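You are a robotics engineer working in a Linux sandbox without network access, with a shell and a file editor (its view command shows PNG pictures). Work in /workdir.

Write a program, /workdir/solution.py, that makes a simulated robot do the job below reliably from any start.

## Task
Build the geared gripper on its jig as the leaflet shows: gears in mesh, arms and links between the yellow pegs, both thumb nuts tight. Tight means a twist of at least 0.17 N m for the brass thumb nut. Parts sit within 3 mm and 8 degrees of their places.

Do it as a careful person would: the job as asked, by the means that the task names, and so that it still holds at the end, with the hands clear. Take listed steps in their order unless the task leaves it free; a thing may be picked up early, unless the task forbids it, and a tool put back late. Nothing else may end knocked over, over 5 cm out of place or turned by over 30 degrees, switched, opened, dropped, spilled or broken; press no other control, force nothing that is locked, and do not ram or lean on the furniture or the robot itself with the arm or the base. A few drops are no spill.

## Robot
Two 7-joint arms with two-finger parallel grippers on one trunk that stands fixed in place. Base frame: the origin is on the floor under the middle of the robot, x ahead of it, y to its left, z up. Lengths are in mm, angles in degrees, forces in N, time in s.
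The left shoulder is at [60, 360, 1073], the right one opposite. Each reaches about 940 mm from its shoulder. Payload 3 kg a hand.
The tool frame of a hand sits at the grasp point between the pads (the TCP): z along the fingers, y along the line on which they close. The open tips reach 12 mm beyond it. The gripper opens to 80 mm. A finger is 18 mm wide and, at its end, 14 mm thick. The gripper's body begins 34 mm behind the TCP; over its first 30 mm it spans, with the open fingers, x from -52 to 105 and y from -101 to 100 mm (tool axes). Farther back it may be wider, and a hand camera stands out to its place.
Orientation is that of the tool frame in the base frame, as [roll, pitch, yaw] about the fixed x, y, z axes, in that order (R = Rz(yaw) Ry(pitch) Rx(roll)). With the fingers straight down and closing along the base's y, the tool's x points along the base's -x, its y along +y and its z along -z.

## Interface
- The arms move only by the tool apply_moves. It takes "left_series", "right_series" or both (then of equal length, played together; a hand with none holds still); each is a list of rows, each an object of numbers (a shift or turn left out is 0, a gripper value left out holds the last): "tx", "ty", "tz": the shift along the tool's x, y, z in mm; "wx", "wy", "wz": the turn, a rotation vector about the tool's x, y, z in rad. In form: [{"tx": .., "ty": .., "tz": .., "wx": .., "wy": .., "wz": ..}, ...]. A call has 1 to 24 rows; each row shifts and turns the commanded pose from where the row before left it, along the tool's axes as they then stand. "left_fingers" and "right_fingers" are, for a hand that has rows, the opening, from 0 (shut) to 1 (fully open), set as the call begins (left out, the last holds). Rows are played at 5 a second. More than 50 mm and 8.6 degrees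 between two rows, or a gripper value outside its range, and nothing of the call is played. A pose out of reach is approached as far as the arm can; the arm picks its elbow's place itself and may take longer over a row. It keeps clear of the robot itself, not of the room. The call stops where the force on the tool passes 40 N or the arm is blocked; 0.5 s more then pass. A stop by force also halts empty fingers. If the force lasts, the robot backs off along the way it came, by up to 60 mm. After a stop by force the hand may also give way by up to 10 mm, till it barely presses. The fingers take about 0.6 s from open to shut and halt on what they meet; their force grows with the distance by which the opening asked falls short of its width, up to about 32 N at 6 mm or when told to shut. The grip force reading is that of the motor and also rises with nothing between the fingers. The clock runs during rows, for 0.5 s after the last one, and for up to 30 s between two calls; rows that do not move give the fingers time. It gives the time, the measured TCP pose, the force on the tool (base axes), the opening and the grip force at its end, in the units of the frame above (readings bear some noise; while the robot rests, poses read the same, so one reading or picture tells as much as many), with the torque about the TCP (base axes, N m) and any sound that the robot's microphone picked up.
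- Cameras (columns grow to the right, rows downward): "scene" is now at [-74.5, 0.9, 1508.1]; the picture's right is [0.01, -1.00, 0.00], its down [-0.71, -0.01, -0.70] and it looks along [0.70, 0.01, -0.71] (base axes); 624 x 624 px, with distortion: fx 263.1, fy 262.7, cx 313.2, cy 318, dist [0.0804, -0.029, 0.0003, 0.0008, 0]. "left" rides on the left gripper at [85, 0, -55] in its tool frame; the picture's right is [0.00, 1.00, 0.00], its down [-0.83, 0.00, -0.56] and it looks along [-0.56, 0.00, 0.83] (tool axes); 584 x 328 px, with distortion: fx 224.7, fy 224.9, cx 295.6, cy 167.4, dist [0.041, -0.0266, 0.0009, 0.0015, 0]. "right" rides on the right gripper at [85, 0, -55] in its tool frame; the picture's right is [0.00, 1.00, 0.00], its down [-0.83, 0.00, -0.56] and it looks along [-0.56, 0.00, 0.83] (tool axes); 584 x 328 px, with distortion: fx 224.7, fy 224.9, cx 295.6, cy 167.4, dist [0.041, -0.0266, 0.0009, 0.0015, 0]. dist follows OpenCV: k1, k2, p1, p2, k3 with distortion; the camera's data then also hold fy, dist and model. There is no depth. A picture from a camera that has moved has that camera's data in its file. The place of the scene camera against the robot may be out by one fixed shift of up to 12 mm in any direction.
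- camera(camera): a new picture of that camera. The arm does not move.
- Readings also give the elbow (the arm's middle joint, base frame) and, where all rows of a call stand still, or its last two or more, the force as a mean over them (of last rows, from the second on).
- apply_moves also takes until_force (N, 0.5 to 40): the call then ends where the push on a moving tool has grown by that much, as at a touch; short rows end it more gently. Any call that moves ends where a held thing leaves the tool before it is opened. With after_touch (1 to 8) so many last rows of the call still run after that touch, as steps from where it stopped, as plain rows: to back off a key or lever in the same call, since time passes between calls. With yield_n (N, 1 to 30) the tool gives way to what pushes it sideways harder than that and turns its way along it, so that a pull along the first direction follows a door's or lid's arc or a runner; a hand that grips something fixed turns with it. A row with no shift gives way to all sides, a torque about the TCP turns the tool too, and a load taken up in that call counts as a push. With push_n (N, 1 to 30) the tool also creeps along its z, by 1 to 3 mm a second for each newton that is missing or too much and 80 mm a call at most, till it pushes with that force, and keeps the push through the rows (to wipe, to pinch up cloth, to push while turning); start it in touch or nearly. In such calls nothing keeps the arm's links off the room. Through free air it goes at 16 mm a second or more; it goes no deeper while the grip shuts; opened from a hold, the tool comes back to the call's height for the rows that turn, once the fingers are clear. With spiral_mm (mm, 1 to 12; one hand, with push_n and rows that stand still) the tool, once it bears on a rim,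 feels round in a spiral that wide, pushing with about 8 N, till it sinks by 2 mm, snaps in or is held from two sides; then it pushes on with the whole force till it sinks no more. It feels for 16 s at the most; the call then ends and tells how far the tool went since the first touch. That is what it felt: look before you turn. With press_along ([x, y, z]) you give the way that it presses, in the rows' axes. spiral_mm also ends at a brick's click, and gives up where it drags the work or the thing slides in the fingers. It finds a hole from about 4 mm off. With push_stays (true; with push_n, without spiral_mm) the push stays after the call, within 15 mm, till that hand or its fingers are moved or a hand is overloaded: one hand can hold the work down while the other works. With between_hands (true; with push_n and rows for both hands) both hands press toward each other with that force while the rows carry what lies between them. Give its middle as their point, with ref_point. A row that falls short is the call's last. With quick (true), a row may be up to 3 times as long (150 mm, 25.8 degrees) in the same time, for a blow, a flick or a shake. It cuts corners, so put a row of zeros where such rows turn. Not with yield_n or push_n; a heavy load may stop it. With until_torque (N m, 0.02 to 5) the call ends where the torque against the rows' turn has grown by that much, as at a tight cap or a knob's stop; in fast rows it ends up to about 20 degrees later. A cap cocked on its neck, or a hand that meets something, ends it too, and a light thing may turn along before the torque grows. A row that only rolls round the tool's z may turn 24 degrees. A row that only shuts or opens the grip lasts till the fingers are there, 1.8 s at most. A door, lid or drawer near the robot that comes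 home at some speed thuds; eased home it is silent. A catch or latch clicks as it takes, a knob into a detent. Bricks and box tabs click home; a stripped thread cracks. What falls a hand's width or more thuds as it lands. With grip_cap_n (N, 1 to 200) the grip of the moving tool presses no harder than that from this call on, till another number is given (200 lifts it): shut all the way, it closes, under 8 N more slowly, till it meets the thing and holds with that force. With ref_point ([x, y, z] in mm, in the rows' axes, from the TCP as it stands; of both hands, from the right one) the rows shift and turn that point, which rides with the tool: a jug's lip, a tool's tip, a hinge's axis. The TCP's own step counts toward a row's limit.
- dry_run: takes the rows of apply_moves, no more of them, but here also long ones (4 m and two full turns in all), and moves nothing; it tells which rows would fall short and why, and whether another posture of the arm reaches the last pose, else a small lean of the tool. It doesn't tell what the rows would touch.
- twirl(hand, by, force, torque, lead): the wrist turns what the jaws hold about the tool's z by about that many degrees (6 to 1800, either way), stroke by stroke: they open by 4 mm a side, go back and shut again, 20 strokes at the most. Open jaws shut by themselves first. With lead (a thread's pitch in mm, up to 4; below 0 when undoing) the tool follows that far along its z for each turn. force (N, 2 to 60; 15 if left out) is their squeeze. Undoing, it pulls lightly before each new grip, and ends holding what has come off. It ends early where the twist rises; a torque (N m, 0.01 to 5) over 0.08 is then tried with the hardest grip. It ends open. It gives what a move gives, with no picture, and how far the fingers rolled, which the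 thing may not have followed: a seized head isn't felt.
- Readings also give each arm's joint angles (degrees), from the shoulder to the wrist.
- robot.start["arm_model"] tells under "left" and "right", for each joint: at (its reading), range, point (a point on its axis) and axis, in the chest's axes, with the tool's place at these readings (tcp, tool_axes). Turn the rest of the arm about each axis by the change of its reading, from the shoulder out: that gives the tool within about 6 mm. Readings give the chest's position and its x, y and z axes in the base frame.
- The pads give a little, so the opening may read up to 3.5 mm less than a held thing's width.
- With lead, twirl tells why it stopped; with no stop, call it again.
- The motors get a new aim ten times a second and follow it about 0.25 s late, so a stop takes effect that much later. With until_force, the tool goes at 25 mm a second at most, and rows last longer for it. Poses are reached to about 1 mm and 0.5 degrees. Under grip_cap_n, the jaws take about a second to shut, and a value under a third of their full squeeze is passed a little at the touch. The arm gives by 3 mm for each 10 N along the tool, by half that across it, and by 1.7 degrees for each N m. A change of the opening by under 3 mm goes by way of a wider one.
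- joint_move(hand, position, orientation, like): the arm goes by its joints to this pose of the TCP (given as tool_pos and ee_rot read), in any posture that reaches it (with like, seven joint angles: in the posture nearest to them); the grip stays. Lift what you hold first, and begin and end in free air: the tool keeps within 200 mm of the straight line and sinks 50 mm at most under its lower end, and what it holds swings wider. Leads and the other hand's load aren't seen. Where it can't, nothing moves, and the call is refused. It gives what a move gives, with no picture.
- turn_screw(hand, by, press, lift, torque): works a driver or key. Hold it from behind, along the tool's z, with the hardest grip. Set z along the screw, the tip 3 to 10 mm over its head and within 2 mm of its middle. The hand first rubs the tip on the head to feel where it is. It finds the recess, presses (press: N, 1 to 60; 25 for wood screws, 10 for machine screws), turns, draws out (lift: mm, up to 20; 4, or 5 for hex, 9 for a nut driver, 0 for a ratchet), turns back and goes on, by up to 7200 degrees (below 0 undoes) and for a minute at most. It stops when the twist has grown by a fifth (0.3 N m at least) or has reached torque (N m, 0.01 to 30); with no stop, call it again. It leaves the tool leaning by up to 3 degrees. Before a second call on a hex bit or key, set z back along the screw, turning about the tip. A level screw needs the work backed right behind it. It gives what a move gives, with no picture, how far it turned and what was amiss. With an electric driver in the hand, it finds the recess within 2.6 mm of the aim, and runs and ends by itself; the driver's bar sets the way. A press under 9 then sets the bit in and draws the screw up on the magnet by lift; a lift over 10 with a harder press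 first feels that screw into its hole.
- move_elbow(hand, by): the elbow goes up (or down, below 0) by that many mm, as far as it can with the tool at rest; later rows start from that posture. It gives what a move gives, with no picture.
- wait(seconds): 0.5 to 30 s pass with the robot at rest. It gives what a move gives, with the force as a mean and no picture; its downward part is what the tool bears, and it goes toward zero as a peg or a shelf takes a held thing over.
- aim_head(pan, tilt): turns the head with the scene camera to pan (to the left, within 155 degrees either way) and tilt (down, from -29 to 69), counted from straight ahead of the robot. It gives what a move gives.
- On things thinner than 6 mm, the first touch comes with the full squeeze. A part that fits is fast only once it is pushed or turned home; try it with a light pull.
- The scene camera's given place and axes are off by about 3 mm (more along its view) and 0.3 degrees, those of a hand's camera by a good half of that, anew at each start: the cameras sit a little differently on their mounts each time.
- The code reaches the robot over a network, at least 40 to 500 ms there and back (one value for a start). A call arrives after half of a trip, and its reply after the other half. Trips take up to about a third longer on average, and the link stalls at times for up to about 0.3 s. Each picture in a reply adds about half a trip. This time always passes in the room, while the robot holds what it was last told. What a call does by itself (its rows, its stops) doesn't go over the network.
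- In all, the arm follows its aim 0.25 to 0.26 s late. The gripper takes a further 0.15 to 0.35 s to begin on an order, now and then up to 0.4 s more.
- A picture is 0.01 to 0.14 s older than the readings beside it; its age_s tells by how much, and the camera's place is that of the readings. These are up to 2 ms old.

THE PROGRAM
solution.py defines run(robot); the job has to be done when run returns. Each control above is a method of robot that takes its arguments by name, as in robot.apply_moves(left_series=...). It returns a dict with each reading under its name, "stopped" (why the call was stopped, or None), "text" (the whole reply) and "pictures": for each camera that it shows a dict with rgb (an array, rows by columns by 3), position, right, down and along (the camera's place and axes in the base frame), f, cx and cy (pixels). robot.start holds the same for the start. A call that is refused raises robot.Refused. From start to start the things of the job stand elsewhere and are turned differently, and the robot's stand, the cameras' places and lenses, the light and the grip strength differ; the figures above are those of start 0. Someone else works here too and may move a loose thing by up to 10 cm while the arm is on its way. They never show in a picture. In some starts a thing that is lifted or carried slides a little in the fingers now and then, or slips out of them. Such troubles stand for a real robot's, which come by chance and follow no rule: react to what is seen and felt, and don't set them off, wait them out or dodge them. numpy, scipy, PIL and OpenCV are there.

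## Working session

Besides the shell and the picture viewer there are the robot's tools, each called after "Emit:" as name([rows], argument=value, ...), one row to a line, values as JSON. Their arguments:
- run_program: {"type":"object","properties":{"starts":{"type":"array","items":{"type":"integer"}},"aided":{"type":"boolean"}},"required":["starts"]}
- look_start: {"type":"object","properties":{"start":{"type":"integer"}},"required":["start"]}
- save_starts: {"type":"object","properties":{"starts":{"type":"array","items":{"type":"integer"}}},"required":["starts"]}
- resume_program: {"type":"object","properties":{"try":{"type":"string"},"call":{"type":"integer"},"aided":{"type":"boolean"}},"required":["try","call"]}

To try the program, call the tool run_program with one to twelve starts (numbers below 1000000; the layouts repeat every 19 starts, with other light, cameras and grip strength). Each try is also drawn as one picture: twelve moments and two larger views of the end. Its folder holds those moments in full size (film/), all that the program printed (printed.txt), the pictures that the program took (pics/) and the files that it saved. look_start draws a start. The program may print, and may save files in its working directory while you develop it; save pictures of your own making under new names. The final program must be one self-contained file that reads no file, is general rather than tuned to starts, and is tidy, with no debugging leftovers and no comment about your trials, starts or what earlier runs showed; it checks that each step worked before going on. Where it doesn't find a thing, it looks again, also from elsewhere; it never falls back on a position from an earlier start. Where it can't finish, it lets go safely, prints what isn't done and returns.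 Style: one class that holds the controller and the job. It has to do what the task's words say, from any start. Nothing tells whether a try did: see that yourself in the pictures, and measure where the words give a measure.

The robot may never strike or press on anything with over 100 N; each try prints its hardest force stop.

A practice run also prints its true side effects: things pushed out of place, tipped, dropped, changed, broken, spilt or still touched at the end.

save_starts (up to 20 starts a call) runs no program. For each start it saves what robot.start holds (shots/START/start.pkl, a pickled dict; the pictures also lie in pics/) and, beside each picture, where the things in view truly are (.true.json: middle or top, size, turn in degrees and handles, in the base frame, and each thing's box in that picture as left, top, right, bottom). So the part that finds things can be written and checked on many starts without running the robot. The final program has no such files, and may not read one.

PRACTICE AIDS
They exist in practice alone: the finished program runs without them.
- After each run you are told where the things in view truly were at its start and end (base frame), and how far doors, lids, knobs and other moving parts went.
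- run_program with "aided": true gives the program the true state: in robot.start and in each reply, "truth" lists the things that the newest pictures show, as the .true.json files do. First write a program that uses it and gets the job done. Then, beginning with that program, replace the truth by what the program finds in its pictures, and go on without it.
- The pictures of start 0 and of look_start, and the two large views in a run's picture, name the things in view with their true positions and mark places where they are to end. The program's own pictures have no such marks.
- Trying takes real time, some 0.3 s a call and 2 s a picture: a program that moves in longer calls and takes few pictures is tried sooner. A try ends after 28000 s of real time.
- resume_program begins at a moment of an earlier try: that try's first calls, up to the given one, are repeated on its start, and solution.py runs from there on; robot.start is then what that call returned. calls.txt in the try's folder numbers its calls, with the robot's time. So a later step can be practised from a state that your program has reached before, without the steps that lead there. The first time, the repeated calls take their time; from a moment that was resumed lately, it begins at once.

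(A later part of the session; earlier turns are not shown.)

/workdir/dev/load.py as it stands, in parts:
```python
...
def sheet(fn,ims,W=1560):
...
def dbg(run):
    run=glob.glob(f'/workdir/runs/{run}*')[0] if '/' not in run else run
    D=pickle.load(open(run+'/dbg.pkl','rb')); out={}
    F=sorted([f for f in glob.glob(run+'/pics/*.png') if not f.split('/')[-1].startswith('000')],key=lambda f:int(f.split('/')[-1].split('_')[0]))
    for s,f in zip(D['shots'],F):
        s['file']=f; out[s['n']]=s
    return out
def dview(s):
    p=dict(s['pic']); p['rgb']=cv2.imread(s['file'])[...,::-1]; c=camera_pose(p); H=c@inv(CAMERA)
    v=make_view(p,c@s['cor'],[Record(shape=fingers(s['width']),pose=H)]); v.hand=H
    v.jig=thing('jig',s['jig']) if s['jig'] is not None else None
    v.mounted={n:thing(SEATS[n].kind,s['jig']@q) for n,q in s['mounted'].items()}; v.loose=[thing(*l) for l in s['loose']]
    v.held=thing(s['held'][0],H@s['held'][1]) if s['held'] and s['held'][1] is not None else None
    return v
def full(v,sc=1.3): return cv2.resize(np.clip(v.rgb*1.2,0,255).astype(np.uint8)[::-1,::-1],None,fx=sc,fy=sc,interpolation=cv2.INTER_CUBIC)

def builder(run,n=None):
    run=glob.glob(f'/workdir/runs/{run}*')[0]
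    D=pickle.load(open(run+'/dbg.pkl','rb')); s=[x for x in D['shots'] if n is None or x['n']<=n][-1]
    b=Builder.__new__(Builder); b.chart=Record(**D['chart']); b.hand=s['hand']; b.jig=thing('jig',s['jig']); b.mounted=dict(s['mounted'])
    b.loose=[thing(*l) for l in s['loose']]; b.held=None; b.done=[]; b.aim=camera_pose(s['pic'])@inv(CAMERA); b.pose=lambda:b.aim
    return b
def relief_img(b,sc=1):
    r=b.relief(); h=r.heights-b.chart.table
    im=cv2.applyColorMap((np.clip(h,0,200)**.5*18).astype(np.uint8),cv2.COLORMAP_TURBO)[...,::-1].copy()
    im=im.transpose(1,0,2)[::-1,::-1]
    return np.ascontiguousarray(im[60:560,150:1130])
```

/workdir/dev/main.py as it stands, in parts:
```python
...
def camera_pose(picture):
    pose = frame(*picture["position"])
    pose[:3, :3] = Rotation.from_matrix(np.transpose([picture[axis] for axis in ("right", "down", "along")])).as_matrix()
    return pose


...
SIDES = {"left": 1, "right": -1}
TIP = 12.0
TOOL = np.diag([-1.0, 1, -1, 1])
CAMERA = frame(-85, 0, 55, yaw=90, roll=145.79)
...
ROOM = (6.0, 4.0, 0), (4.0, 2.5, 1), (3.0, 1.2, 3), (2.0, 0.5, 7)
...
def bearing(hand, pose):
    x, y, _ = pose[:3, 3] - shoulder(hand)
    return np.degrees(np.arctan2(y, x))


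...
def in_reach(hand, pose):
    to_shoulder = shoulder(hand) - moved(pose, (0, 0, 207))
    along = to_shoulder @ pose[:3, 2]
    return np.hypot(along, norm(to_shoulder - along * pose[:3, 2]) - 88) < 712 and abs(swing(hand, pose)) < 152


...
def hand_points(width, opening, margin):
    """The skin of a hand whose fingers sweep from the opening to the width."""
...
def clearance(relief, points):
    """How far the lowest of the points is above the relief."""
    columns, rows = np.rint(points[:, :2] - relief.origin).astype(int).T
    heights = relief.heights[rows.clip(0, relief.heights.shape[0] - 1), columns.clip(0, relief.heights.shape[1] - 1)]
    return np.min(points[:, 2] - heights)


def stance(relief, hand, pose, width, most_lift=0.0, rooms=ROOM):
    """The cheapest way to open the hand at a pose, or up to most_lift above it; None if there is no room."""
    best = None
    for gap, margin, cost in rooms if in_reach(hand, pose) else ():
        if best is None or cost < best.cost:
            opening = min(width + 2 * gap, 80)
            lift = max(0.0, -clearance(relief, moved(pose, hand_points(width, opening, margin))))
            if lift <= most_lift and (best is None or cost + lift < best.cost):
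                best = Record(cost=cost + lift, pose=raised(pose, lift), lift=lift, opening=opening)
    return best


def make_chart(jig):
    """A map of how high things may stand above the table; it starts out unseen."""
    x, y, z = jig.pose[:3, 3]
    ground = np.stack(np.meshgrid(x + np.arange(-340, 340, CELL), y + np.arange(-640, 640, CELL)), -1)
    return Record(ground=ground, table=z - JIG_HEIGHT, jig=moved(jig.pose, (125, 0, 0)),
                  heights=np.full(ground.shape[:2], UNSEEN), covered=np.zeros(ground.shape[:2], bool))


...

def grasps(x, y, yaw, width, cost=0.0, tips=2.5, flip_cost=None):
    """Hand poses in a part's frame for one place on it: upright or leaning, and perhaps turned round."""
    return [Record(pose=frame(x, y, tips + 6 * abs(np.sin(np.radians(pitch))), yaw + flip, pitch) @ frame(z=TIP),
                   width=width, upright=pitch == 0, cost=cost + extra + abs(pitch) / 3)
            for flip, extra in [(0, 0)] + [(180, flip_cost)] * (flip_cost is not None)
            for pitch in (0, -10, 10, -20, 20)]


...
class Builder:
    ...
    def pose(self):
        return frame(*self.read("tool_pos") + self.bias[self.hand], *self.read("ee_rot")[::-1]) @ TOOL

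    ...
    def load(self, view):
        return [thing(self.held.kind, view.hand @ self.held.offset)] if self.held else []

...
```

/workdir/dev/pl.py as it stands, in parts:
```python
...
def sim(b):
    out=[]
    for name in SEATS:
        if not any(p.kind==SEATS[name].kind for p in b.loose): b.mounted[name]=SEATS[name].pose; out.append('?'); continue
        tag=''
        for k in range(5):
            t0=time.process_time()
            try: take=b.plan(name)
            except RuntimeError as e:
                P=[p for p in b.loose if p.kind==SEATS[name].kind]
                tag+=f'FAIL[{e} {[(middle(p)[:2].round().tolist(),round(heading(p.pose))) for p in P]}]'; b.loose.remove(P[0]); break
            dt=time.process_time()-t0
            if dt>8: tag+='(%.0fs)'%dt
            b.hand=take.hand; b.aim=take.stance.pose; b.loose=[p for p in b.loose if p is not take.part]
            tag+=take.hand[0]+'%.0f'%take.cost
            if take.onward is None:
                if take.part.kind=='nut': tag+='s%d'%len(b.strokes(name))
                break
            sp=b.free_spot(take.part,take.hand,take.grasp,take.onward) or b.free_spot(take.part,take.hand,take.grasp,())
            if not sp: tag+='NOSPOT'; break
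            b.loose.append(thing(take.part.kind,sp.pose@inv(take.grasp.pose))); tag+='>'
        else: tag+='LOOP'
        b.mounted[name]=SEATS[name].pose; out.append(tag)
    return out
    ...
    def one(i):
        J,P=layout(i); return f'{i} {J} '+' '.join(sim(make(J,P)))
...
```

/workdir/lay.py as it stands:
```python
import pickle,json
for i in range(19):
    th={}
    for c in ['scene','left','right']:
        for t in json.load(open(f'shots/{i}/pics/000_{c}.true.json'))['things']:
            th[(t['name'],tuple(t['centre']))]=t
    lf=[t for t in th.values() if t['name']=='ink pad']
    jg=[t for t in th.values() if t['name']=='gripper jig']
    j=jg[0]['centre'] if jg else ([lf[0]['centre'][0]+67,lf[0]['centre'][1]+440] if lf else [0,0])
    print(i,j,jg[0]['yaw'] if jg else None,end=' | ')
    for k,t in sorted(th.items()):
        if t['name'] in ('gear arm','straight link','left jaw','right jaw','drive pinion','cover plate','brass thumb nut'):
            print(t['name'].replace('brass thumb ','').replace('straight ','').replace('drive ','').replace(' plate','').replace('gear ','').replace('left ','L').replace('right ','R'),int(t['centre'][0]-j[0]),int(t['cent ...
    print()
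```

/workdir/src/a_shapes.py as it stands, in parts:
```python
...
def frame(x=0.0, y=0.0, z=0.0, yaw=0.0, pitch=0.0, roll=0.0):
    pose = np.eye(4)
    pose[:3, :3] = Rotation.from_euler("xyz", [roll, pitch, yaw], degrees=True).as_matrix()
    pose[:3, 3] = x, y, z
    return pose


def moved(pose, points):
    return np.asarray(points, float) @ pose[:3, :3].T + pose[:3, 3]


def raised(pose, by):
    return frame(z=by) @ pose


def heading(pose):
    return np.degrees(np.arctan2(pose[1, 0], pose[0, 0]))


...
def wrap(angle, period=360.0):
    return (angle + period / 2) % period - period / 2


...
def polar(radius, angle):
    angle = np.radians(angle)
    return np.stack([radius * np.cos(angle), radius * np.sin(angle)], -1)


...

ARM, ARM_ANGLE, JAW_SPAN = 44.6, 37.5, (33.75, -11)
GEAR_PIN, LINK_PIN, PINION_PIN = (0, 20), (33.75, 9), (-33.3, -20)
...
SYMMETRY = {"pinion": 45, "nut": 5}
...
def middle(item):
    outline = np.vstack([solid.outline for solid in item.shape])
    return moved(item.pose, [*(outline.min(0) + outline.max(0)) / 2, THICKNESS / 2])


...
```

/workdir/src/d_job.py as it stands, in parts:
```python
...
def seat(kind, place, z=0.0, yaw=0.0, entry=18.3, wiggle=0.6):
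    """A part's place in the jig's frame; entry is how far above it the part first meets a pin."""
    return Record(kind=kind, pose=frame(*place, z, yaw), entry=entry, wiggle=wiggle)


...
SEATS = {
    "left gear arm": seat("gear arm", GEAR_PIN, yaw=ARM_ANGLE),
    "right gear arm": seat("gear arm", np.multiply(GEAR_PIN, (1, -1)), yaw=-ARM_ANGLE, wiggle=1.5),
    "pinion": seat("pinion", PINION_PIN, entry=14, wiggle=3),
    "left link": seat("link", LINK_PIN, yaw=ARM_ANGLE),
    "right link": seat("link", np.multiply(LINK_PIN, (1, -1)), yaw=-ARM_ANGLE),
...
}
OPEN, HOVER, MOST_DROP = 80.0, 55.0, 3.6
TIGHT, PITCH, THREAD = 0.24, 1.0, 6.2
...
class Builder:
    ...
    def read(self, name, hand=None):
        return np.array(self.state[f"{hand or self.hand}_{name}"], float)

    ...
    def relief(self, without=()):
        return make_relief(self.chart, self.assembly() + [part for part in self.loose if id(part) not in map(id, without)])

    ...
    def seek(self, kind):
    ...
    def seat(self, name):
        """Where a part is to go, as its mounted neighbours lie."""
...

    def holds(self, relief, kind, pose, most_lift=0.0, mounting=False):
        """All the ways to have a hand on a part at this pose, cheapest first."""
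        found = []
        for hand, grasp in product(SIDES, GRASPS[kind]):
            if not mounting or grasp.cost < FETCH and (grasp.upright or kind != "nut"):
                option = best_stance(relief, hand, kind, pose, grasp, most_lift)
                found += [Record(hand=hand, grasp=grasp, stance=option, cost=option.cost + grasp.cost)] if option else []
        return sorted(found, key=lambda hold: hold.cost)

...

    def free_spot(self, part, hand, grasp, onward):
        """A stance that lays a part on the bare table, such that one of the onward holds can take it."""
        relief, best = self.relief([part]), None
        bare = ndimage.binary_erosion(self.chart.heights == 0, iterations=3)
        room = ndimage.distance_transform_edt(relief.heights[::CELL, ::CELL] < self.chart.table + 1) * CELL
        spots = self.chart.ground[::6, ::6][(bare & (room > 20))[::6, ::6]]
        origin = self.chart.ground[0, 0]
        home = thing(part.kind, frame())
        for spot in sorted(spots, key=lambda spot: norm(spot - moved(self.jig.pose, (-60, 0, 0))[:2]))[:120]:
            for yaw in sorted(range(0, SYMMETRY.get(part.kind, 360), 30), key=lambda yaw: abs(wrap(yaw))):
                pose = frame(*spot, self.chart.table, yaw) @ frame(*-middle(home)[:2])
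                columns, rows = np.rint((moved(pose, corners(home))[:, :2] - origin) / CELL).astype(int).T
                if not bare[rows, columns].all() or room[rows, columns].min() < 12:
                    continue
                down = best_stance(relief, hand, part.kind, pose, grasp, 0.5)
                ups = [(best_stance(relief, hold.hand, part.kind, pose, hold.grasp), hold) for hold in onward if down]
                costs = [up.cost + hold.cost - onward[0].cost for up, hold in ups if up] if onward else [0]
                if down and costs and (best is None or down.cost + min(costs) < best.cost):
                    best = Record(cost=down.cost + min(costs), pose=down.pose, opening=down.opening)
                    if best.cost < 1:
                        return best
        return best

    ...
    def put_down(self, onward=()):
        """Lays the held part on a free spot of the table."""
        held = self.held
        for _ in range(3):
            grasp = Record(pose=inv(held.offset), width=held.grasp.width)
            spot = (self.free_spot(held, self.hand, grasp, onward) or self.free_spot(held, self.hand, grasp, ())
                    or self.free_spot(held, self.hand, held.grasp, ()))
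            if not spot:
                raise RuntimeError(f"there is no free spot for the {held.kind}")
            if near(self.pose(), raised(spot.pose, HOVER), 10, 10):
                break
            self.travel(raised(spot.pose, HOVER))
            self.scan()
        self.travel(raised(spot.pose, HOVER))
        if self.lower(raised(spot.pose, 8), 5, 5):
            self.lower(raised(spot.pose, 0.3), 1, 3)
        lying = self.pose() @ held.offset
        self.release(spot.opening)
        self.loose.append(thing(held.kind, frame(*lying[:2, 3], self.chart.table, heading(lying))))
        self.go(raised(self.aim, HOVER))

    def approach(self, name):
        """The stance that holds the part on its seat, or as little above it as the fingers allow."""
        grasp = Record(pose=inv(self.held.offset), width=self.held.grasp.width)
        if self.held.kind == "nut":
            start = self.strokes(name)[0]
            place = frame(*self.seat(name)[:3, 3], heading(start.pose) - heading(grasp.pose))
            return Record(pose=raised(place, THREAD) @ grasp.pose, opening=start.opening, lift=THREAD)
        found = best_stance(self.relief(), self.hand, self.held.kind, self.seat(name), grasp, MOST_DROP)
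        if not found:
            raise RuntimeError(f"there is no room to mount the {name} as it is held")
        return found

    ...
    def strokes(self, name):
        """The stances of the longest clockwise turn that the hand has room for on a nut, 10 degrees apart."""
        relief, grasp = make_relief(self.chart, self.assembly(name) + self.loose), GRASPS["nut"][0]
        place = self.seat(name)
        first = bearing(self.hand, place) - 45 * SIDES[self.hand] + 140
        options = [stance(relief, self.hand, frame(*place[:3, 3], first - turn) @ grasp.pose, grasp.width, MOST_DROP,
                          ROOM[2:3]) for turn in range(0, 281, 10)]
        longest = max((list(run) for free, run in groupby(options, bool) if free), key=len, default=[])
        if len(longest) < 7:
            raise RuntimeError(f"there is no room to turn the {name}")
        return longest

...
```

View /workdir/start0/pics/000_scene.png

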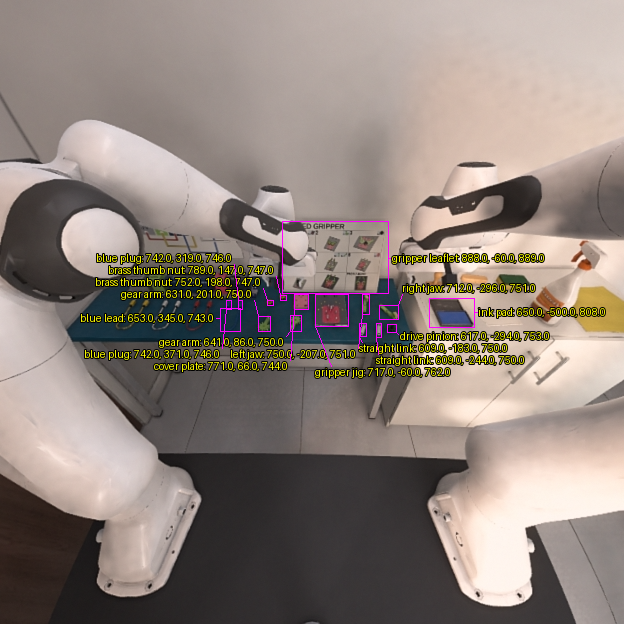

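```bash
cd /workdir && python lay.py && cd dev && time python pl.py
```

```text
0 [717.0, -60.0, 762.0] -90.0 | nut 35 258 -175; nut 72 207 169; cover 54 126 -88; pinion -100 -234 19; arm -86 261 -16; arm -76 146 166; Ljaw 33 -147 -81; Rjaw -5 -236 105; link -108 -184 -12; link -108 -123 -20; 
1 [667.0, 40.0, 762.0] -90.0 | nut 19 243 177; nut 79 228 -153; cover 55 129 -85; pinion -45 -116 180; arm -82 148 -170; arm -70 255 12; Ljaw 45 -144 -69; Rjaw 26 -253 -86; link -106 -102 4; link -68 -182 83; 
2 [667.0, 40.0] None | nut 40 200 179; nut 85 235 177; cover 34 131 -89; pinion 74 -225 110; arm -92 258 -37; arm -78 135 64; Ljaw 57 -105 -91; Rjaw -28 -234 -73; link -83 -124 1; link 4 -166 -179; 
3 [717.0, -60.0, 762.0] -90.0 | nut 10 132 159; nut 19 188 140; cover -87 311 162; pinion -4 -286 84; arm -84 198 -162; arm -73 125 -1; Ljaw 36 -117 -83; Rjaw 10 -221 -107; link -98 -204 -16; link -62 -107 22; 
4 [767.0, 90.0, 762.0] -90.0 | nut 38 194 -137; nut 120 264 -162; cover 34 114 -88; pinion -64 -242 -170; arm -80 142 151; arm -37 264 27; Ljaw 37 -147 79; Rjaw 42 -248 52; link -84 -159 5; link -46 -90 4; 
5 [667.0, -10.0] None | nut -38 280 95; nut 172 253 -106; cover 61 154 -97; pinion -30 -254 57; arm -79 133 8; arm 41 251 -27; Ljaw 55 -171 -87; Rjaw 55 -277 -98; link -91 -168 6; link -68 -97 -16; 
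6 [667.0, -10.0, 762.0] -90.0 | nut 28 244 90; nut 98 255 152; cover 46 151 -78; pinion -114 -189 29; arm -107 239 83; arm -94 129 -12; Ljaw 48 -119 -96; Rjaw 52 -225 57; link -68 -127 0; link -48 -222 14; 
7 [717.0, -10.0, 762.0] -90.0 | nut 40 236 169; nut 116 244 175; cover 50 131 -76; pinion -134 -25 118; arm -101 147 10; arm -69 280 23; Ljaw -73 -263 113; Rjaw 52 -149 53; link -86 -180 -162; link -55 -124 5; 
8 [667.0, -10.0, 762.0] -90.0 | nut 37 225 16; nut 97 265 -179; cover 48 132 -73; pinion -126 -92 100; arm -80 106 -2; arm -59 225 15; Ljaw 49 -169 75; Rjaw -5 -253 -72; link -102 -194 -27; link -48 -112 12; 
9 [667.0, 40.0, 762.0] -90.0 | nut 40 232 100; nut 82 282 -158; cover 43 117 -84; pinion 133 -261 -157; arm -102 144 -4; arm -66 254 -25; Ljaw 39 -197 160; Rjaw -110 -236 -39; link -31 -110 -17; link 54 -89 3; 
10 [717.0, -60.0, 762.0] -90.0 | nut -3 290 147; nut 35 219 -178; cover 51 123 -81; pinion -72 -248 -59; arm -79 254 -10; arm -73 141 -27; Ljaw -133 -37 -170; Rjaw 20 -223 -130; link -91 -170 174; link -21 -120 0; 
11 [717.0, -10.0] None | nut 21 295 167; nut 57 193 -174; cover 45 115 -92; pinion -135 -40 52; arm -69 235 21; arm -68 144 4; Ljaw 33 -141 -61; Rjaw 30 -247 -16; link -73 -112 -49; link -68 -219 170; 
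12 [667.0, -10.0, 762.0] -90.0 | nut -47 280 -145; nut 27 215 147; cover 39 140 -95; pinion 144 -256 59; arm -78 140 -9; arm -77 211 1; Ljaw -4 -146 174; Rjaw 60 -240 -179; link -107 -191 6; link -78 -115 127; 
13 [717.0, -60.0, 762.0] -90.0 | nut 10 222 -168; nut 95 251 149; cover 33 138 10; pinion 50 -256 -173; arm -81 263 65; arm -64 122 11; Ljaw 34 -159 -89; Rjaw -16 -258 -6; link -96 -177 174; link -91 -98 -7; 
14 [667.0, -60.0, 762.0] -90.0 | nut 56 268 148; nut 85 113 -169; cover -33 308 72; pinion -110 -234 13; arm -72 217 -5; arm 1 127 38; Ljaw 53 -165 -93; Rjaw 43 -254 -150; link -76 -165 -4; link -44 -131 -1; 
15 [667.0, -10.0, 762.0] -90.0 | nut -5 306 -17; nut 2 237 170; cover 45 136 -96; pinion -134 -67 109; arm -94 274 -105; arm -89 127 -127; Ljaw 25 -129 -88; Rjaw 29 -233 48; link -77 -180 -1; link -71 -124 1; 
16 [667.0, -60.0, 762.0] -90.0 | nut 11 203 179; nut 83 216 135; cover 43 118 -93; pinion -118 -259 166; arm -101 240 -11; arm -77 143 0; Ljaw 59 -111 -86; Rjaw 49 -222 -90; link -64 -204 -30; link -58 -104 -35; 
17 [667.0, -60.0, 762.0] -90.0 | nut 21 231 -170; nut 72 254 -38; cover 44 134 -87; pinion 9 -238 100; arm -78 207 -43; arm -77 116 -9; Ljaw 33 -160 50; Rjaw -94 -252 144; link -103 -169 -5; link -97 -125 -18; 
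18 [667.0, -10.0] None | nut 17 226 148; nut 106 243 -106; cover 59 136 -90; pinion -138 -7 33; arm -109 121 94; arm -84 233 -5; Ljaw 53 -193 53; Rjaw -64 -259 41; link -107 -173 38; link -107 -105 -21; 
0 [717. -60.] r3 l5 r2 r2 r2 r1 r7 l5 l1s29 l2s29
1 [667.  40.] r3 l4 l1 l2 r2 r1 FAIL[no hand has room to take the right jaw [([693.0, -213.0], 4)]] l5 l1s29 l8s29
2 [667.  40.] r3 l4 r4 r2 r2 r2 r21>r1 l2 l1s29 l4s29
3 [717. -60.] r3 r3 FAIL[no hand has room to take the pinion [([713.0, -346.0], 84)]] r2 r3 r1 r27>r1 l2 l1s29 l1s29
4 [767.  90.] l4 l21>l3 r4 l2 l24>l5 r9>l2 r25>l2 l8 l1s29 FAIL[no hand has room to take the nut [([887.0, 354.0], -162)]]
5 [667. -10.] r3 l4 r5 r2 r2 r1 FAIL[no hand has room to take the right jaw [([722.0, -287.0], -8)]] l2 l1s29 FAIL[no hand has room to take the nut [([839.0, 243.0], -106)]]
6 [667. -10.] r3 l4 l1 l2 r16>r2 r1 r21>r1 l2 l1s29 l2s29
7 [717. -10.] r3 l4 l1 l2 r2 FAIL[no hand has room to take the left jaw [([644.0, -273.0], -157)]] r6>r1 l4 l1s29 FAIL[no hand has room to take the nut [([833.0, 234.0], 175)]]
8 [667. -10.] r3 l4 l1 l2 l2 r15>l2 r22>r1 l4 l1s29 l1s29
9 [667.  40.] r3 l4 FAIL[no hand has room to take the pinion [([800.0, -221.0], -157)]] l2 l28>l2 r9>l2 l5>l1 l6 l1s29 l4s29
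10 [717. -60.] r3 l5 r4 r2 r2 l2 r6 r4 l2s29 l1s29
11 [717. -10.] l4 l3 l1 l2 FAIL[no hand has room to take the link [([649.0, -229.0], 170)]] r2 r8 l4 l1s29 l1s29
12 [667. -10.] r3 l4 FAIL[no hand has room to take the pinion [([811.0, -266.0], 59)]] l2 l2 l1 r24>r1 l2 l1s29 l1s29
13 [717. -60.] r3 l5 FAIL[no hand has room to take the pinion [([767.0, -316.0], -173)]] l2 r2 r1 r7>r1 FAIL[no hand has room to take the cover [([750.0, 78.0], 100)]] l2s29 l4>l1s29
14 [667. -60.] r3 r3 l8 r2 r2 r1 r7 l2 l1s29 l5>l1s29
15 [667. -10.] r3 l4 l1 l2 l2 l1 r22>r1 l2 l1s29 l1s29
16 [667. -60.] r3 r3 r8 r2 r2 r1 r24>r1 r2 l2s29 l4>l1s29
17 [667. -60.] r3 r3 r1 r2 r2 r21>r1 r7 r1 l2s29 l1s29
18 [667. -10.] r3 l4 l1 l2 l2 r22>l2 FAIL[no hand has room to take the right jaw [([603.0, -269.0], 131)]] l1 l1s29 FAIL[no hand has room to take the nut [([773.0, 233.0], -106)]]
real	0m12.986s
user	0m20.318s
sys	0m3.719s
```

```bash
cd /workdir/dev && python - <<'E'
from load import *
b=builder('015_start9',60)
b2=builder('015_start2',60)
sheet('/tmp/r.png',[relief_img(b),relief_img(b2)],980)
print(b.jig.pose[:3,3], b.chart.ground[0,0], b.chart.heights.shape)
E
```

```text
[631.55  40.09 757.54] [ 290.93 -600.39] (320, 170)
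```

View /tmp/r.png

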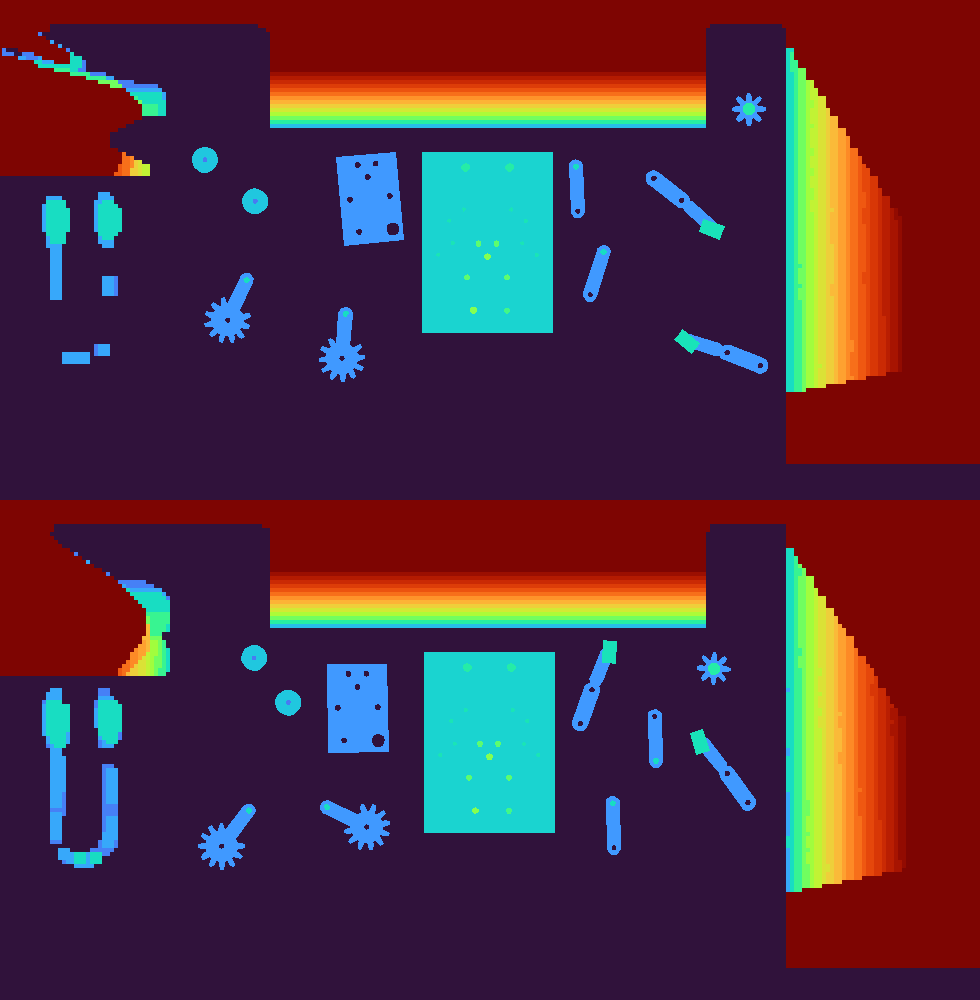

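```bash
cd /workdir && python - <<'E'
import json
for i in (0,4,9):
    th={}
    for c in ['scene','left','right']:
        for t in json.load(open(f'shots/{i}/pics/000_{c}.true.json'))['things']:
            th[(t['name'],tuple(t['centre']))]=t
    print(i)
    for k,t in sorted(th.items()):
        if i==0 or t['name'] not in ('gear arm','straight link','left jaw','right jaw','drive pinion','cover plate','brass thumb nut'):
            print('  ',{a:b for a,b in t.items() if a not in ('box',)})
E
ls runs/015_start9 runs/015_start9/pics | head -60
```

```text
0
   {'name': 'blue lead', 'centre': [653.0, 345.0, 743.0], 'corners': [[608.0, 326.0, 742.0], [718.0, 319.0, 746.0], [718.0, 371.0, 746.0], [606.0, 366.0, 742.0]], 'top_z': 746.0}
   {'name': 'blue plug', 'centre': [742.0, 319.0, 746.0], 'size': [12.0, 12.0, 52.0], 'yaw': -90.0, 'tilt': 90, 'foot_top_z': [740.0, 752.0]}
   {'name': 'blue plug', 'centre': [742.0, 371.0, 746.0], 'size': [12.0, 12.0, 52.0], 'yaw': -90.0, 'tilt': 90, 'foot_top_z': [740.0, 752.0]}
   {'name': 'brass thumb nut', 'centre': [752.0, 198.0, 747.0], 'size': [25.0, 25.0, 15.0], 'yaw': -175.0, 'tilt': 0, 'foot_top_z': [740.0, 755.0]}
   {'name': 'brass thumb nut', 'centre': [789.0, 147.0, 747.0], 'size': [25.0, 25.0, 15.0], 'yaw': 169.0, 'tilt': 0, 'foot_top_z': [740.0, 755.0]}
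   {'name': 'cover plate', 'centre': [771.0, 66.0, 744.0], 'size': [59.0, 88.0, 8.0], 'yaw': -88.0, 'tilt': 0, 'foot_top_z': [740.0, 748.0]}
   {'name': 'drive pinion', 'centre': [617.0, -294.0, 753.0], 'size': [31.0, 31.0, 26.0], 'yaw': 19.0, 'tilt': 0, 'foot_top_z': [740.0, 766.0]}
   {'name': 'gear arm', 'centre': [631.0, 201.0, 750.0], 'size': [74.0, 46.0, 20.0], 'yaw': -16.0, 'tilt': 0, 'foot_top_z': [740.0, 760.0]}
   {'name': 'gear arm', 'centre': [641.0, 86.0, 750.0], 'size': [74.0, 46.0, 20.0], 'yaw': 166.0, 'tilt': 0, 'foot_top_z': [740.0, 760.0]}
   {'name': 'gripper jig', 'centre': [717.0, -60.0, 762.0], 'size': [130.0, 180.0, 43.0], 'yaw': -90.0, 'tilt': 0, 'foot_top_z': [740.0, 783.0]}
   {'name': 'gripper leaflet', 'centre': [888.0, -60.0, 889.0], 'size': [420.0, 105.0, 298.0], 'yaw': -90.0, 'tilt': 0, 'foot_top_z': [740.0, 1038.0]}
   {'name': 'ink pad', 'centre': [650.0, -500.0, 808.0], 'size': [110.0, 144.0, 16.0], 'yaw': -90.0, 'tilt': 0, 'foot_top_z': [800.0, 816.0]}
   {'name': 'left jaw', 'centre': [750.0, -207.0, 751.0], 'size': [42.0, 91.0, 22.0], 'yaw': -81.0, 'tilt': 0, 'foot_top_z': [740.0, 762.0]}
   {'name': 'right jaw', 'centre': [712.0, -296.0, 751.0], 'size': [42.0, 91.0, 22.0], 'yaw': 105.0, 'tilt': 0, 'foot_top_z': [740.0, 762.0]}
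   {'name': 'straight link', 'centre': [609.0, -244.0, 750.0], 'size': [58.0, 13.0, 20.0], 'yaw': -12.0, 'tilt': 0, 'foot_top_z': [740.0, 760.0]}
   {'name': 'straight link', 'centre': [609.0, -183.0, 750.0], 'size': [58.0, 13.0, 20.0], 'yaw': -20.0, 'tilt': 0, 'foot_top_z': [740.0, 760.0]}
4
   {'name': 'blue lead', 'centre': [703.0, 495.0, 743.0], 'corners': [[658.0, 476.0, 742.0], [768.0, 469.0, 746.0], [768.0, 521.0, 746.0], [656.0, 516.0, 742.0]], 'top_z': 746.0}
   {'name': 'blue plug', 'centre': [792.0, 469.0, 746.0], 'size': [12.0, 12.0, 52.0], 'yaw': -90.0, 'tilt': 90, 'foot_top_z': [740.0, 752.0]}
   {'name': 'gripper jig', 'centre': [767.0, 90.0, 762.0], 'size': [130.0, 180.0, 43.0], 'yaw': -90.0, 'tilt': 0, 'foot_top_z': [740.0, 783.0]}
   {'name': 'gripper leaflet', 'centre': [938.0, 90.0, 889.0], 'size': [420.0, 105.0, 298.0], 'yaw': -90.0, 'tilt': 0, 'foot_top_z': [740.0, 1038.0]}
   {'name': 'ink pad', 'centre': [700.0, -350.0, 808.0], 'size': [110.0, 144.0, 16.0], 'yaw': -90.0, 'tilt': 0, 'foot_top_z': [800.0, 816.0]}
   {'name': 'rubber stamp', 'centre': [860.0, -340.0, 839.0], 'size': [62.0, 32.0, 78.0], 'yaw': -90.0, 'tilt': 0, 'foot_top_z': [800.0, 878.0], 'handles': [[860.0, -340.0, 861.0]]}
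9
   {'name': 'blue lead', 'centre': [603.0, 445.0, 743.0], 'corners': [[558.0, 426.0, 742.0], [668.0, 419.0, 746.0], [668.0, 471.0, 746.0], [556.0, 466.0, 742.0]], 'top_z': 746.0}
   {'name': 'blue plug', 'centre': [692.0, 419.0, 746.0], 'size': [12.0, 12.0, 52.0], 'yaw': -90.0, 'tilt': 90, 'foot_top_z': [740.0, 752.0]}
   {'name': 'blue plug', 'centre': [692.0, 471.0, 746.0], 'size': [12.0, 12.0, 52.0], 'yaw': -90.0, 'tilt': 90, 'foot_top_z': [740.0, 752.0]}
   {'name': 'gripper jig', 'centre': [667.0, 40.0, 762.0], 'size': [130.0, 180.0, 43.0], 'yaw': -90.0, 'tilt': 0, 'foot_top_z': [740.0, 783.0]}
   {'name': 'ink pad', 'centre': [600.0, -400.0, 808.0], 'size': [110.0, 144.0, 16.0], 'yaw': -90.0, 'tilt': 0, 'foot_top_z': [800.0, 816.0]}
   {'name': 'rubber stamp', 'centre': [760.0, -390.0, 839.0], 'size': [62.0, 32.0, 78.0], 'yaw': -90.0, 'tilt': 0, 'foot_top_z': [800.0, 878.0], 'handles': [[760.0, -390.0, 861.0]]}
runs/015_start9:
calls.txt
dbg.pkl
film
film.png
log.txt
pics
printed.txt
solution.py

runs/015_start9/pics:
000_left.json
000_left.png
000_right.json
000_right.png
000_scene.json
000_scene.png
003_left.json
003_left.png
006_left.json
006_left.png
008_left.json
008_left.png
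014_left.json
014_left.png
017_left.json
017_left.png
019_left.json
019_left.png
022_left.json
022_left.png
024_left.json
024_left.png
026_left.json
026_left.png
029_left.json
029_left.png
031_left.json
031_left.png
034_left.json
034_left.png
037_left.json
037_left.png
046_right.json
046_right.png
049_right.json
049_right.png
051_right.json
051_right.png
054_right.json
054_right.png
056_right.json
056_right.png
059_right.json
059_right.png
062_right.json
062_right.png
067_right.json
067_right.png
072_right.json
```

```bash
cd /workdir/dev && python - <<'E'
from load import *
S=dbg('015_start9')
ks=[k for k in S if k<80]
print([(k,S[k]['hand'],(camera_pose(S[k]['pic'])@inv(CAMERA))[:3,3].round().tolist()) for k in ks])
E
```

```text
[(3, 'left', [591.0, 267.0, 1053.0]), (5, 'left', [627.0, 40.0, 891.0]), (7, 'left', [630.0, 39.0, 848.0]), (12, 'left', [604.0, 55.0, 907.0]), (14, 'left', [629.0, 50.0, 848.0]), (16, 'left', [631.0, 39.0, 821.0]), (18, 'left', [622.0, 35.0, 849.0]), (20, 'left', [576.0, 151.0, 908.0]), (22, 'left', [577.0, 149.0, 910.0]), (24, 'left', [687.0, 170.0, 908.0]), (26, 'left', [687.0, 311.0, 909.0]), (28, 'left', [577.0, 309.0, 912.0]), (31, 'left', [629.0, 511.0, 1020.0]), (38, 'right', [607.0, 22.0, 909.0]), (40, 'right', [623.0, 44.0, 850.0]), (42, 'right', [632.0, 40.0, 820.0]), (44, 'right', [633.0, 29.0, 849.0]), (46, 'right', [577.0, -69.0, 907.0]), (48, 'right', [577.0, -70.0, 910.0]), (50, 'right', [687.0, -90.0, 909.0]), (54, 'right', [686.0, -231.0, 909.0]), (58, 'right', [577.0, -231.0, 911.0]), (61, 'right', [625.0, -430.0, 1020.0]), (64, 'right', [582.0, 182.0, 807.0]), (71, 'right', [584.0, 184.0, 754.0]), (74, 'right', [657.0, 81.0, 807.0])]
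```

```bash
cd /workdir/dev && python - <<'E'
from load import *
S=dbg('015_start9')
sheet('/tmp/r.png',[full(dview(S[k]),1.3) for k in (26,31,54,61)],1520)
E
```

```text
(no output)
```

View /tmp/r.png

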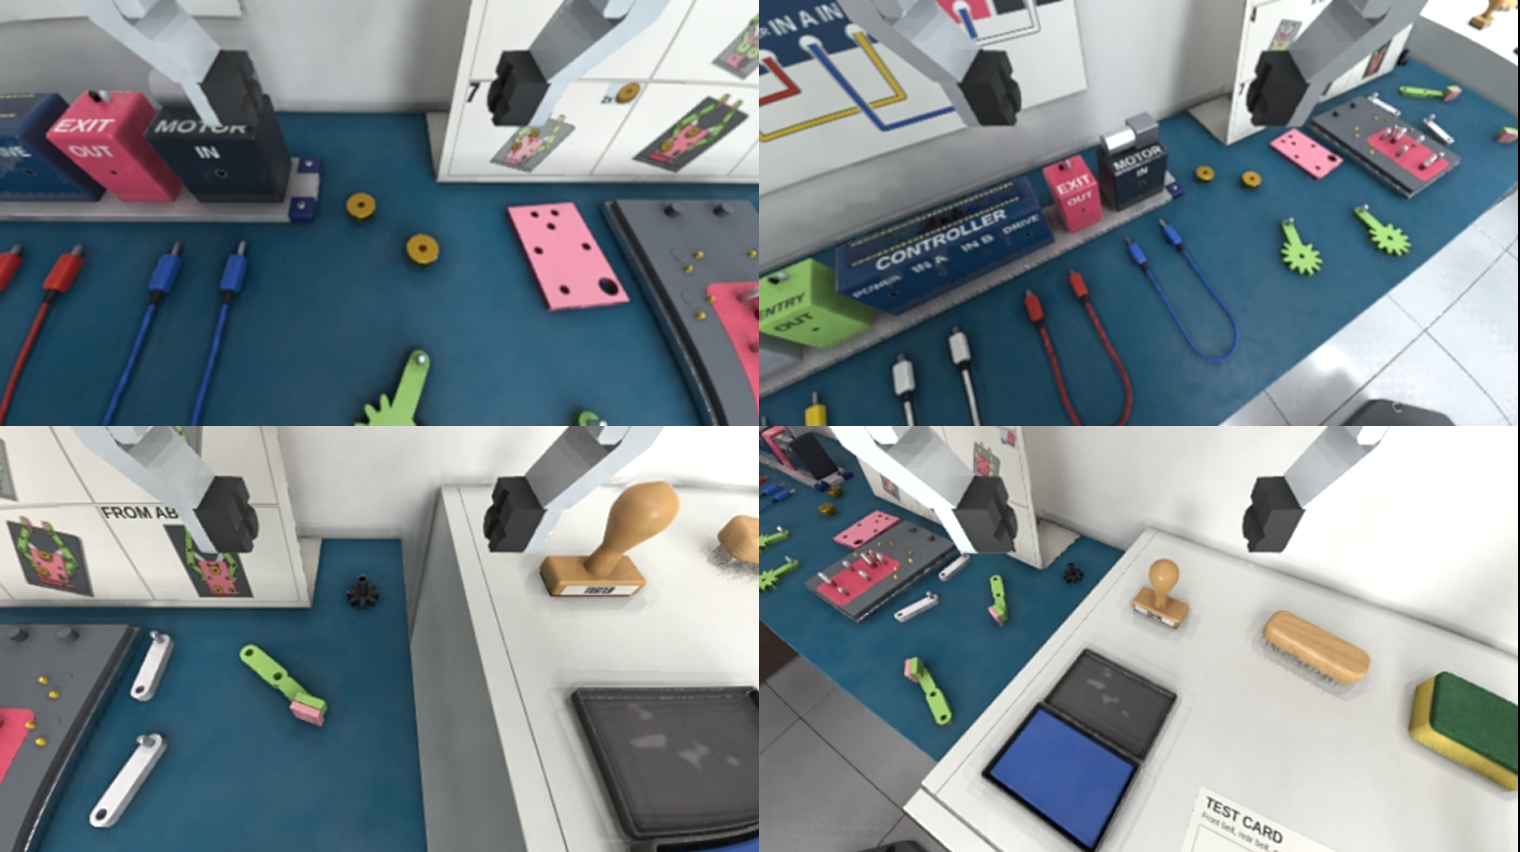

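```bash
cd /workdir && cp -r src /tmp/src_015 && python - <<'E'
import re
p='src/c_space.py'; s=open(p).read()
a=s.index('def stance('); b=s.index('def make_chart')
s=s[:a]+'''def stance(relief, hand, pose, grasp, most_lift=0.0, rooms=ROOM):
    """The cheapest way to open the hand at a pose, or up to most_lift above it; None if there is no room."""
    best = None
    for gap, margin, cost in rooms if in_reach(hand, pose) else ():
        opening = grasp.span + 2 * gap
        if opening <= OPEN and (best is None or cost < best.cost):
            lift = max(0.0, -clearance(relief, moved(pose, hand_points(grasp.width, opening, margin))))
            if lift <= most_lift and (best is None or cost + lift < best.cost):
                best = Record(cost=cost + lift, pose=raised(pose, lift), lift=lift, opening=opening)
    return best


'''+s[b:]
a=s.index('def grasps(')
s=s[:a]+'''def grasp_at(pose, width, cost=0.0, shift=0.0, roll=0.0, spare=0.0):
    """A hand's pose in the frame of the part that it holds.

    The open hand may stand shifted or rolled against that, and shove or tip the part as it shuts.
    It may also stand higher by what there is to spare.
    """
    return Record(pose=pose, width=width, cost=cost, spare=spare, span=width + 2 * abs(shift) + abs(roll) / 4,
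                  skew=frame(z=-PAD, roll=roll) @ frame(y=shift, z=PAD))


def hand_at(x, y, tips, yaw, pitch):
    return frame(x, y, tips + 6 * abs(np.sin(np.radians(pitch))), yaw, pitch) @ frame(z=TIP)


def grasps(x, y, yaws, width, cost=0.0, tips=2.5, pitches=(0, -10, 10, -20, 20)):
    """The grasps on one place of a part that are fit for mounting it; the first heading is the better one."""
    return [grasp_at(hand_at(x, y, tips, yaw, pitch), width, cost + 2 * number + abs(pitch) / 3)
            for number, yaw in enumerate(yaws) for pitch in pitches]


def jaw_grasps(side):
    slant = -JAW_SLANT * side
    return sum([grasps(*polar(along, slant), (slant, slant + 180), 15.2, cost)
                for along, cost in ((17.75, 0), (9, 2), (27, 2))], [])


GRASPS = {
    "gear arm": grasps(33, 0, [0], 13.2) + grasps(42, 0, [0], 13.2, 2),
    "link": grasps(41, 0, [0], 13.4) + grasps(44, 0, [0], 13.4, 1),
    "pinion": grasps(0, 0, [22.5], 11.1, tips=13),
    "left jaw": jaw_grasps(1),
    "right jaw": jaw_grasps(-1),
    "cover": sum([grasps(x, 0, (0, 180), 59.2, cost) for x, cost in ((-10, 0), (5, 1), (-22, 2))], []),
    "nut": grasps(0, 0, [0], 25.0, tips=7.5, pitches=[0]),
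}


def jaw_pinches(side):
    slant = -JAW_SLANT * side
    return [(*polar(along, slant), [slant], 15.2, 2.5, 4, 0) for along in (3, 18, 32)] \\
        + [(72, -27.7 * side, [0], 13.0, 10, 16, 0), (72, -27.7 * side, [90], 21.8, 10, 16, 0)]


# Where a part can be pinched just to fetch it: place, headings, width, lowest and highest fingertips, cost.
BY_PIN = ARM, 0, range(0, 180, 15), 5.2, 10, 14, 6
PINCHES = {
    "gear arm": [(33, 0, [0], 13.2, 2.5, 4, 0), (42, 0, [0], 13.2, 2.5, 4, 0),
                 (0, 0, [-37.5, -7.5, 22.5], 45.0, 2.5, 4, 0), BY_PIN],
    "link": [(along, 0, [0], 13.4, 2.5, 4, 0) for along in (3, 22, 41)] + [BY_PIN],
    "pinion": [(0, 0, [7.5, 22.5, 37.5], 11.5, 11, 20, 0)],
    "left jaw": jaw_pinches(1),
    "right jaw": jaw_pinches(-1),
    "cover": [(x, 0, [0], 59.2, 2.5, 4, 0) for x in (-36, -18, 0, 18, 34)],
    "nut": [(0, 0, [0], 25.0, 5, 10, 0)],
}


@lru_cache(maxsize=None)
def pinches(kind):
    """All the grasps that serve to fetch a part from a tight spot, cheapest first."""
    found = []
    for x, y, yaws, width, low, high, cost in PINCHES[kind]:
        shifts = np.array([0, -0.5, 0.5, -1, 1]) * ((OPEN - width) / 2 - 4)
        for yaw, pitch, roll, shift in product(yaws, range(-45, 46, 15), range(-15, 16, 5), shifts):
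            slope = abs(np.sin(np.radians(roll)))
            tips = low + (width / 2 + 6) * slope
            spare = high - tips - (width / 2 + abs(shift)) * slope
            for flip in (0, 180)[:1 if kind in SYMMETRY else 2] if spare >= 0 and roll * shift <= 0 else ():
                found.append(grasp_at(hand_at(x, y, tips, yaw + flip, pitch), width,
                                      cost + abs(pitch) / 4 + abs(roll) / 2 + abs(shift) / 4, shift, roll, spare))
    return sorted(found, key=lambda grasp: grasp.cost)


def alike(kind, pose):
    """The poses in which a part is the same as in this one."""
    return [pose @ frame(yaw=turn) for turn in range(0, 360, max(SYMMETRY.get(kind, 360), 15))]


def best_stance(relief, hand, kind, pose, grasp, most_lift=0.0):
    """The cheapest stance for a grasp on a part at this pose, with the wrist not far from its middle."""
    options = [stance(relief, hand, twin @ grasp.pose @ grasp.skew, grasp, most_lift + grasp.spare)
               for twin in alike(kind, pose)]
    return min(filter(None, options), default=None,
               key=lambda option: option.cost + abs(wrap(heading(option.pose) - bearing(hand, option.pose))) / 100)


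def holds(relief, kind, pose, grasps, most_lift=0.0):
    """The cheapest ways to have a hand on a part at this pose, cheapest first."""
    found = []
    for grasp, hand in product(grasps, SIDES):
        if len(found) >= 8 and grasp.cost > min(hold.cost for hold in found) + 12:
            continue
        option = best_stance(relief, hand, kind, pose, grasp, most_lift)
        if option:
            found.append(Record(hand=hand, grasp=grasp, stance=option, cost=option.cost + grasp.cost))
    return sorted(found, key=lambda hold: hold.cost)
'''
s=s.replace("TIP = 12.0\n","# The widest opening; how far the fingertips, and the part of the pads that grips, are beyond the TCP.\nOPEN, TIP, PAD = 80.0, 12.0, 8.0\n")
open(p,'w').write(s)

p='src/a_shapes.py'; s=open(p).read()
s=s.replace("ARM, ARM_ANGLE, JAW_SPAN = 44.6, 37.5, (33.75, -11)","ARM, ARM_ANGLE, JAW_SPAN, JAW_SLANT = 44.6, 37.5, (33.75, -11), 18.05")
open(p,'w').write(s)

p='src/d_job.py'; s=open(p).read()
s=s.replace("OPEN, HOVER, MOST_DROP = 80.0, 55.0, 3.6","HOVER, MOST_DROP = 55.0, 3.6")
a=s.index('    def holds('); b=s.index('    def free_spot(')
s=s[:a]+'''    def takes(self, part, grasps, without=()):
        """The ways to take a part from where it lies, cheapest first."""
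        found = holds(self.relief([part, *without]), part.kind, part.pose, grasps)
        for take in found:
            take.part, take.onward = part, None
            away = norm((take.stance.pose - self.pose())[:2, 3]) / 100 \\
                + abs(wrap(heading(take.stance.pose) - heading(self.pose()))) / 30
            take.cost += 1.5 if take.hand != self.hand else min(away, 1.0)
        return sorted(found, key=lambda take: take.cost)

    def fetches(self, part, without=()):
        found = self.takes(part, pinches(part.kind), without)
        for take in found:
            take.grasp = grasp_at(raised(take.grasp.pose, take.stance.lift), take.grasp.width)
        return found

    def plan(self, name):
        """The part to take next and how; one that can't go straight to its seat is first laid elsewhere."""
        kind = SEATS[name].kind
        self.seek(kind)
        parts = [part for part in self.loose if part.kind == kind]
        mounts = holds(self.relief(), kind, self.seat(name), GRASPS[kind], MOST_DROP)
        if not mounts:
            raise RuntimeError(f"no hand has room to mount the {name}")
        direct = [(take.cost + mount.stance.cost, take) for part in parts
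                  for take, mount in product(self.takes(part, GRASPS[kind]), mounts)
                  if take.hand == mount.hand and take.grasp is mount.grasp]
        if direct:
            return min(direct, key=lambda option: option[0])[1]
        takes = sorted((take for part in parts for take in self.fetches(part)), key=lambda take: take.cost)
        for take in takes[:8]:
            take.onward = mounts[:8]
            if self.free_spot(take.part, take.hand, take.grasp, take.onward):
                return take
        for part, other in product(parts, self.loose):
            if other is not part and norm(middle(other) - middle(part)) < 120 and self.fetches(part, [other]):
                takes += self.fetches(other)[:1]
        if not takes:
            raise RuntimeError(f"no hand has room to take the {kind}")
        takes[0].onward = []
        return takes[0]

'''+s[b:]
s=s.replace("Record(pose=inv(held.offset), width=held.grasp.width)","grasp_at(inv(held.offset), held.grasp.width)")
s=s.replace("Record(pose=inv(self.held.offset), width=self.held.grasp.width)","grasp_at(inv(self.held.offset), self.held.grasp.width)")
s=s.replace("@ grasp.pose, grasp.width, MOST_DROP,","@ grasp.pose, grasp, MOST_DROP,")
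open(p,'w').write(s)
E
cd dev && python - <<'E'
s=open('pl.py').read()
s=s.replace("tag+=take.hand[0]+'%.0f'%take.cost","tag+=take.hand[0]+'%.0f'%take.cost\n            if take.onward is not None:\n                d=inv(take.part.pose@take.grasp.pose)@take.stance.pose; e=Rotation.from_matrix(take.stance.pose[:3,:3]).as_euler('xyz',degrees=True)\n                tag+='{%s w%.0f o%.0f p%.0f r%.0f}'%(take.part.kind,take.grasp.width,take.stance.opening,e[1],e[0])")
open('pl.py','w').write(s)
E
time python pl.py; python -c "
from load import *
for k in PINCHES: print(k,len(pinches(k)))"
```

```text
0 [717. -60.] r3 l5 r2 r2 r2 r1 r7 l5 l1s29 l2s29
1 [667.  40.] r3 l4 l1 l2 r2 r1 r6{right jaw w13 o28 p0 r-10}>r1 l5 l1s29 l8s29
2 [667.  40.] r3 l4 r4 r2 r2 r2 r1{right jaw w13 o25 p0 r0}>r1 l2 l1s29 l4s29
3 [717. -60.] r3 r3 r6{pinion w12 o20 p-15 r-0}>r1 r2 r3 r1 r4{right jaw w13 o26 p0 r-5}>r1 l2 l1s29 l1s29
4 [767.  90.] l4 l1{gear arm w13 o25 p0 r0}>l3 r4 l2 l4{link w13 o19 p0 r0}>l5 r2{left jaw w13 o25 p0 r0}>l2 r5{right jaw w22 o34 p15 r-0}>l2 l8 l1s29 FAIL[no hand has room to take the nut [([887.0, 354.0], -162)]]
5 [667. -10.] r3 l4 r5 r2 r2 r1 r8{right jaw w22 o56 p0 r5}>r1 l2 l1s29 FAIL[no hand has room to take the nut [([839.0, 243.0], -106)]]
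6 [667. -10.] r3 l4 l1 l2 r5{link w13 o55 p0 r0}>l2 r2 r1{right jaw w13 o25 p0 r0}>r1 l2 l1s29 l2s29
7 [717. -10.] r3 l4 l1 l2 r2 r12{left jaw w22 o34 p45 r0}>l2 r2{right jaw w15 o27 p0 r0}>l2 l4 l1s29 l11{nut w25 o54 p15 r0}>l1s29
8 [667. -10.] r3 l4 l1 l2 l2 r2{left jaw w13 o25 p0 r0}>l2 r3{right jaw w22 o30 p0 r0}>r1 l4 l1s29 l1s29
9 [667.  40.] r3 l4 r13{pinion w12 o50 p0 r10}>r1 r2 r8{link w13 o17 p0 r0}>r2 r4{left jaw w22 o35 p0 r-5}>r1 r1{right jaw w22 o34 p0 r0}>r1 l6 l1s29 l4s29
10 [717. -60.] r3 l5 r4 r2 r2 l2 r6 r4 l2s29 l1s29
11 [717. -10.] l4 l3 l1 l2 r5{link w13 o55 p0 r0}>r2 r1 r8 l4 l1s29 l1s29
12 [667. -10.] r3 l4 FAIL[no hand has room to take the pinion [([811.0, -266.0], 59)]] l2 l2 l1 r4{right jaw w13 o19 p0 r0}>r1 l2 l1s29 l1s29
13 [717. -60.] r3 l5 r2{pinion w12 o24 p0 r0}>r1 r2 r2 r1 r1{right jaw w13 o25 p0 r0}>r1 l9{cover w59 o80 p-15 r0}>l1 l1s29 l6{nut w25 o33 p15 r0}>l1s29
14 [667. -60.] r3 r3 l8 r2 r2 r1 r7 l2 l1s29 l5{nut w25 o37 p-15 r0}>l1s29
15 [667. -10.] r3 l4 l1 l2 l2 l1 r2{right jaw w13 o25 p0 r0}>r1 l2 l1s29 l1s29
16 [667. -60.] r3 r3 r8 r2 r2 r1 r5{right jaw w13 o25 p-15 r0}>r1 r2 l2s29 l4{nut w25 o37 p-15 r0}>l1s29
17 [667. -60.] r3 r3 r1 r2 r2 r1{left jaw w13 o25 p0 r0}>r1 r7 r1 l2s29 l1s29
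18 [667. -10.] r3 l4 l1 l2 l2 r2{left jaw w13 o25 p0 r0}>l2 l6{right jaw w22 o36 p0 r10}>r2 l2 l1s29 l6{nut w25 o33 p15 r-0}>l1s29
gear arm 2870
link 2730
pinion 441
left jaw 630
right jaw 630
cover 350
nut 77
real	0m29.361s
user	0m41.820s
sys	0m8.536s
```

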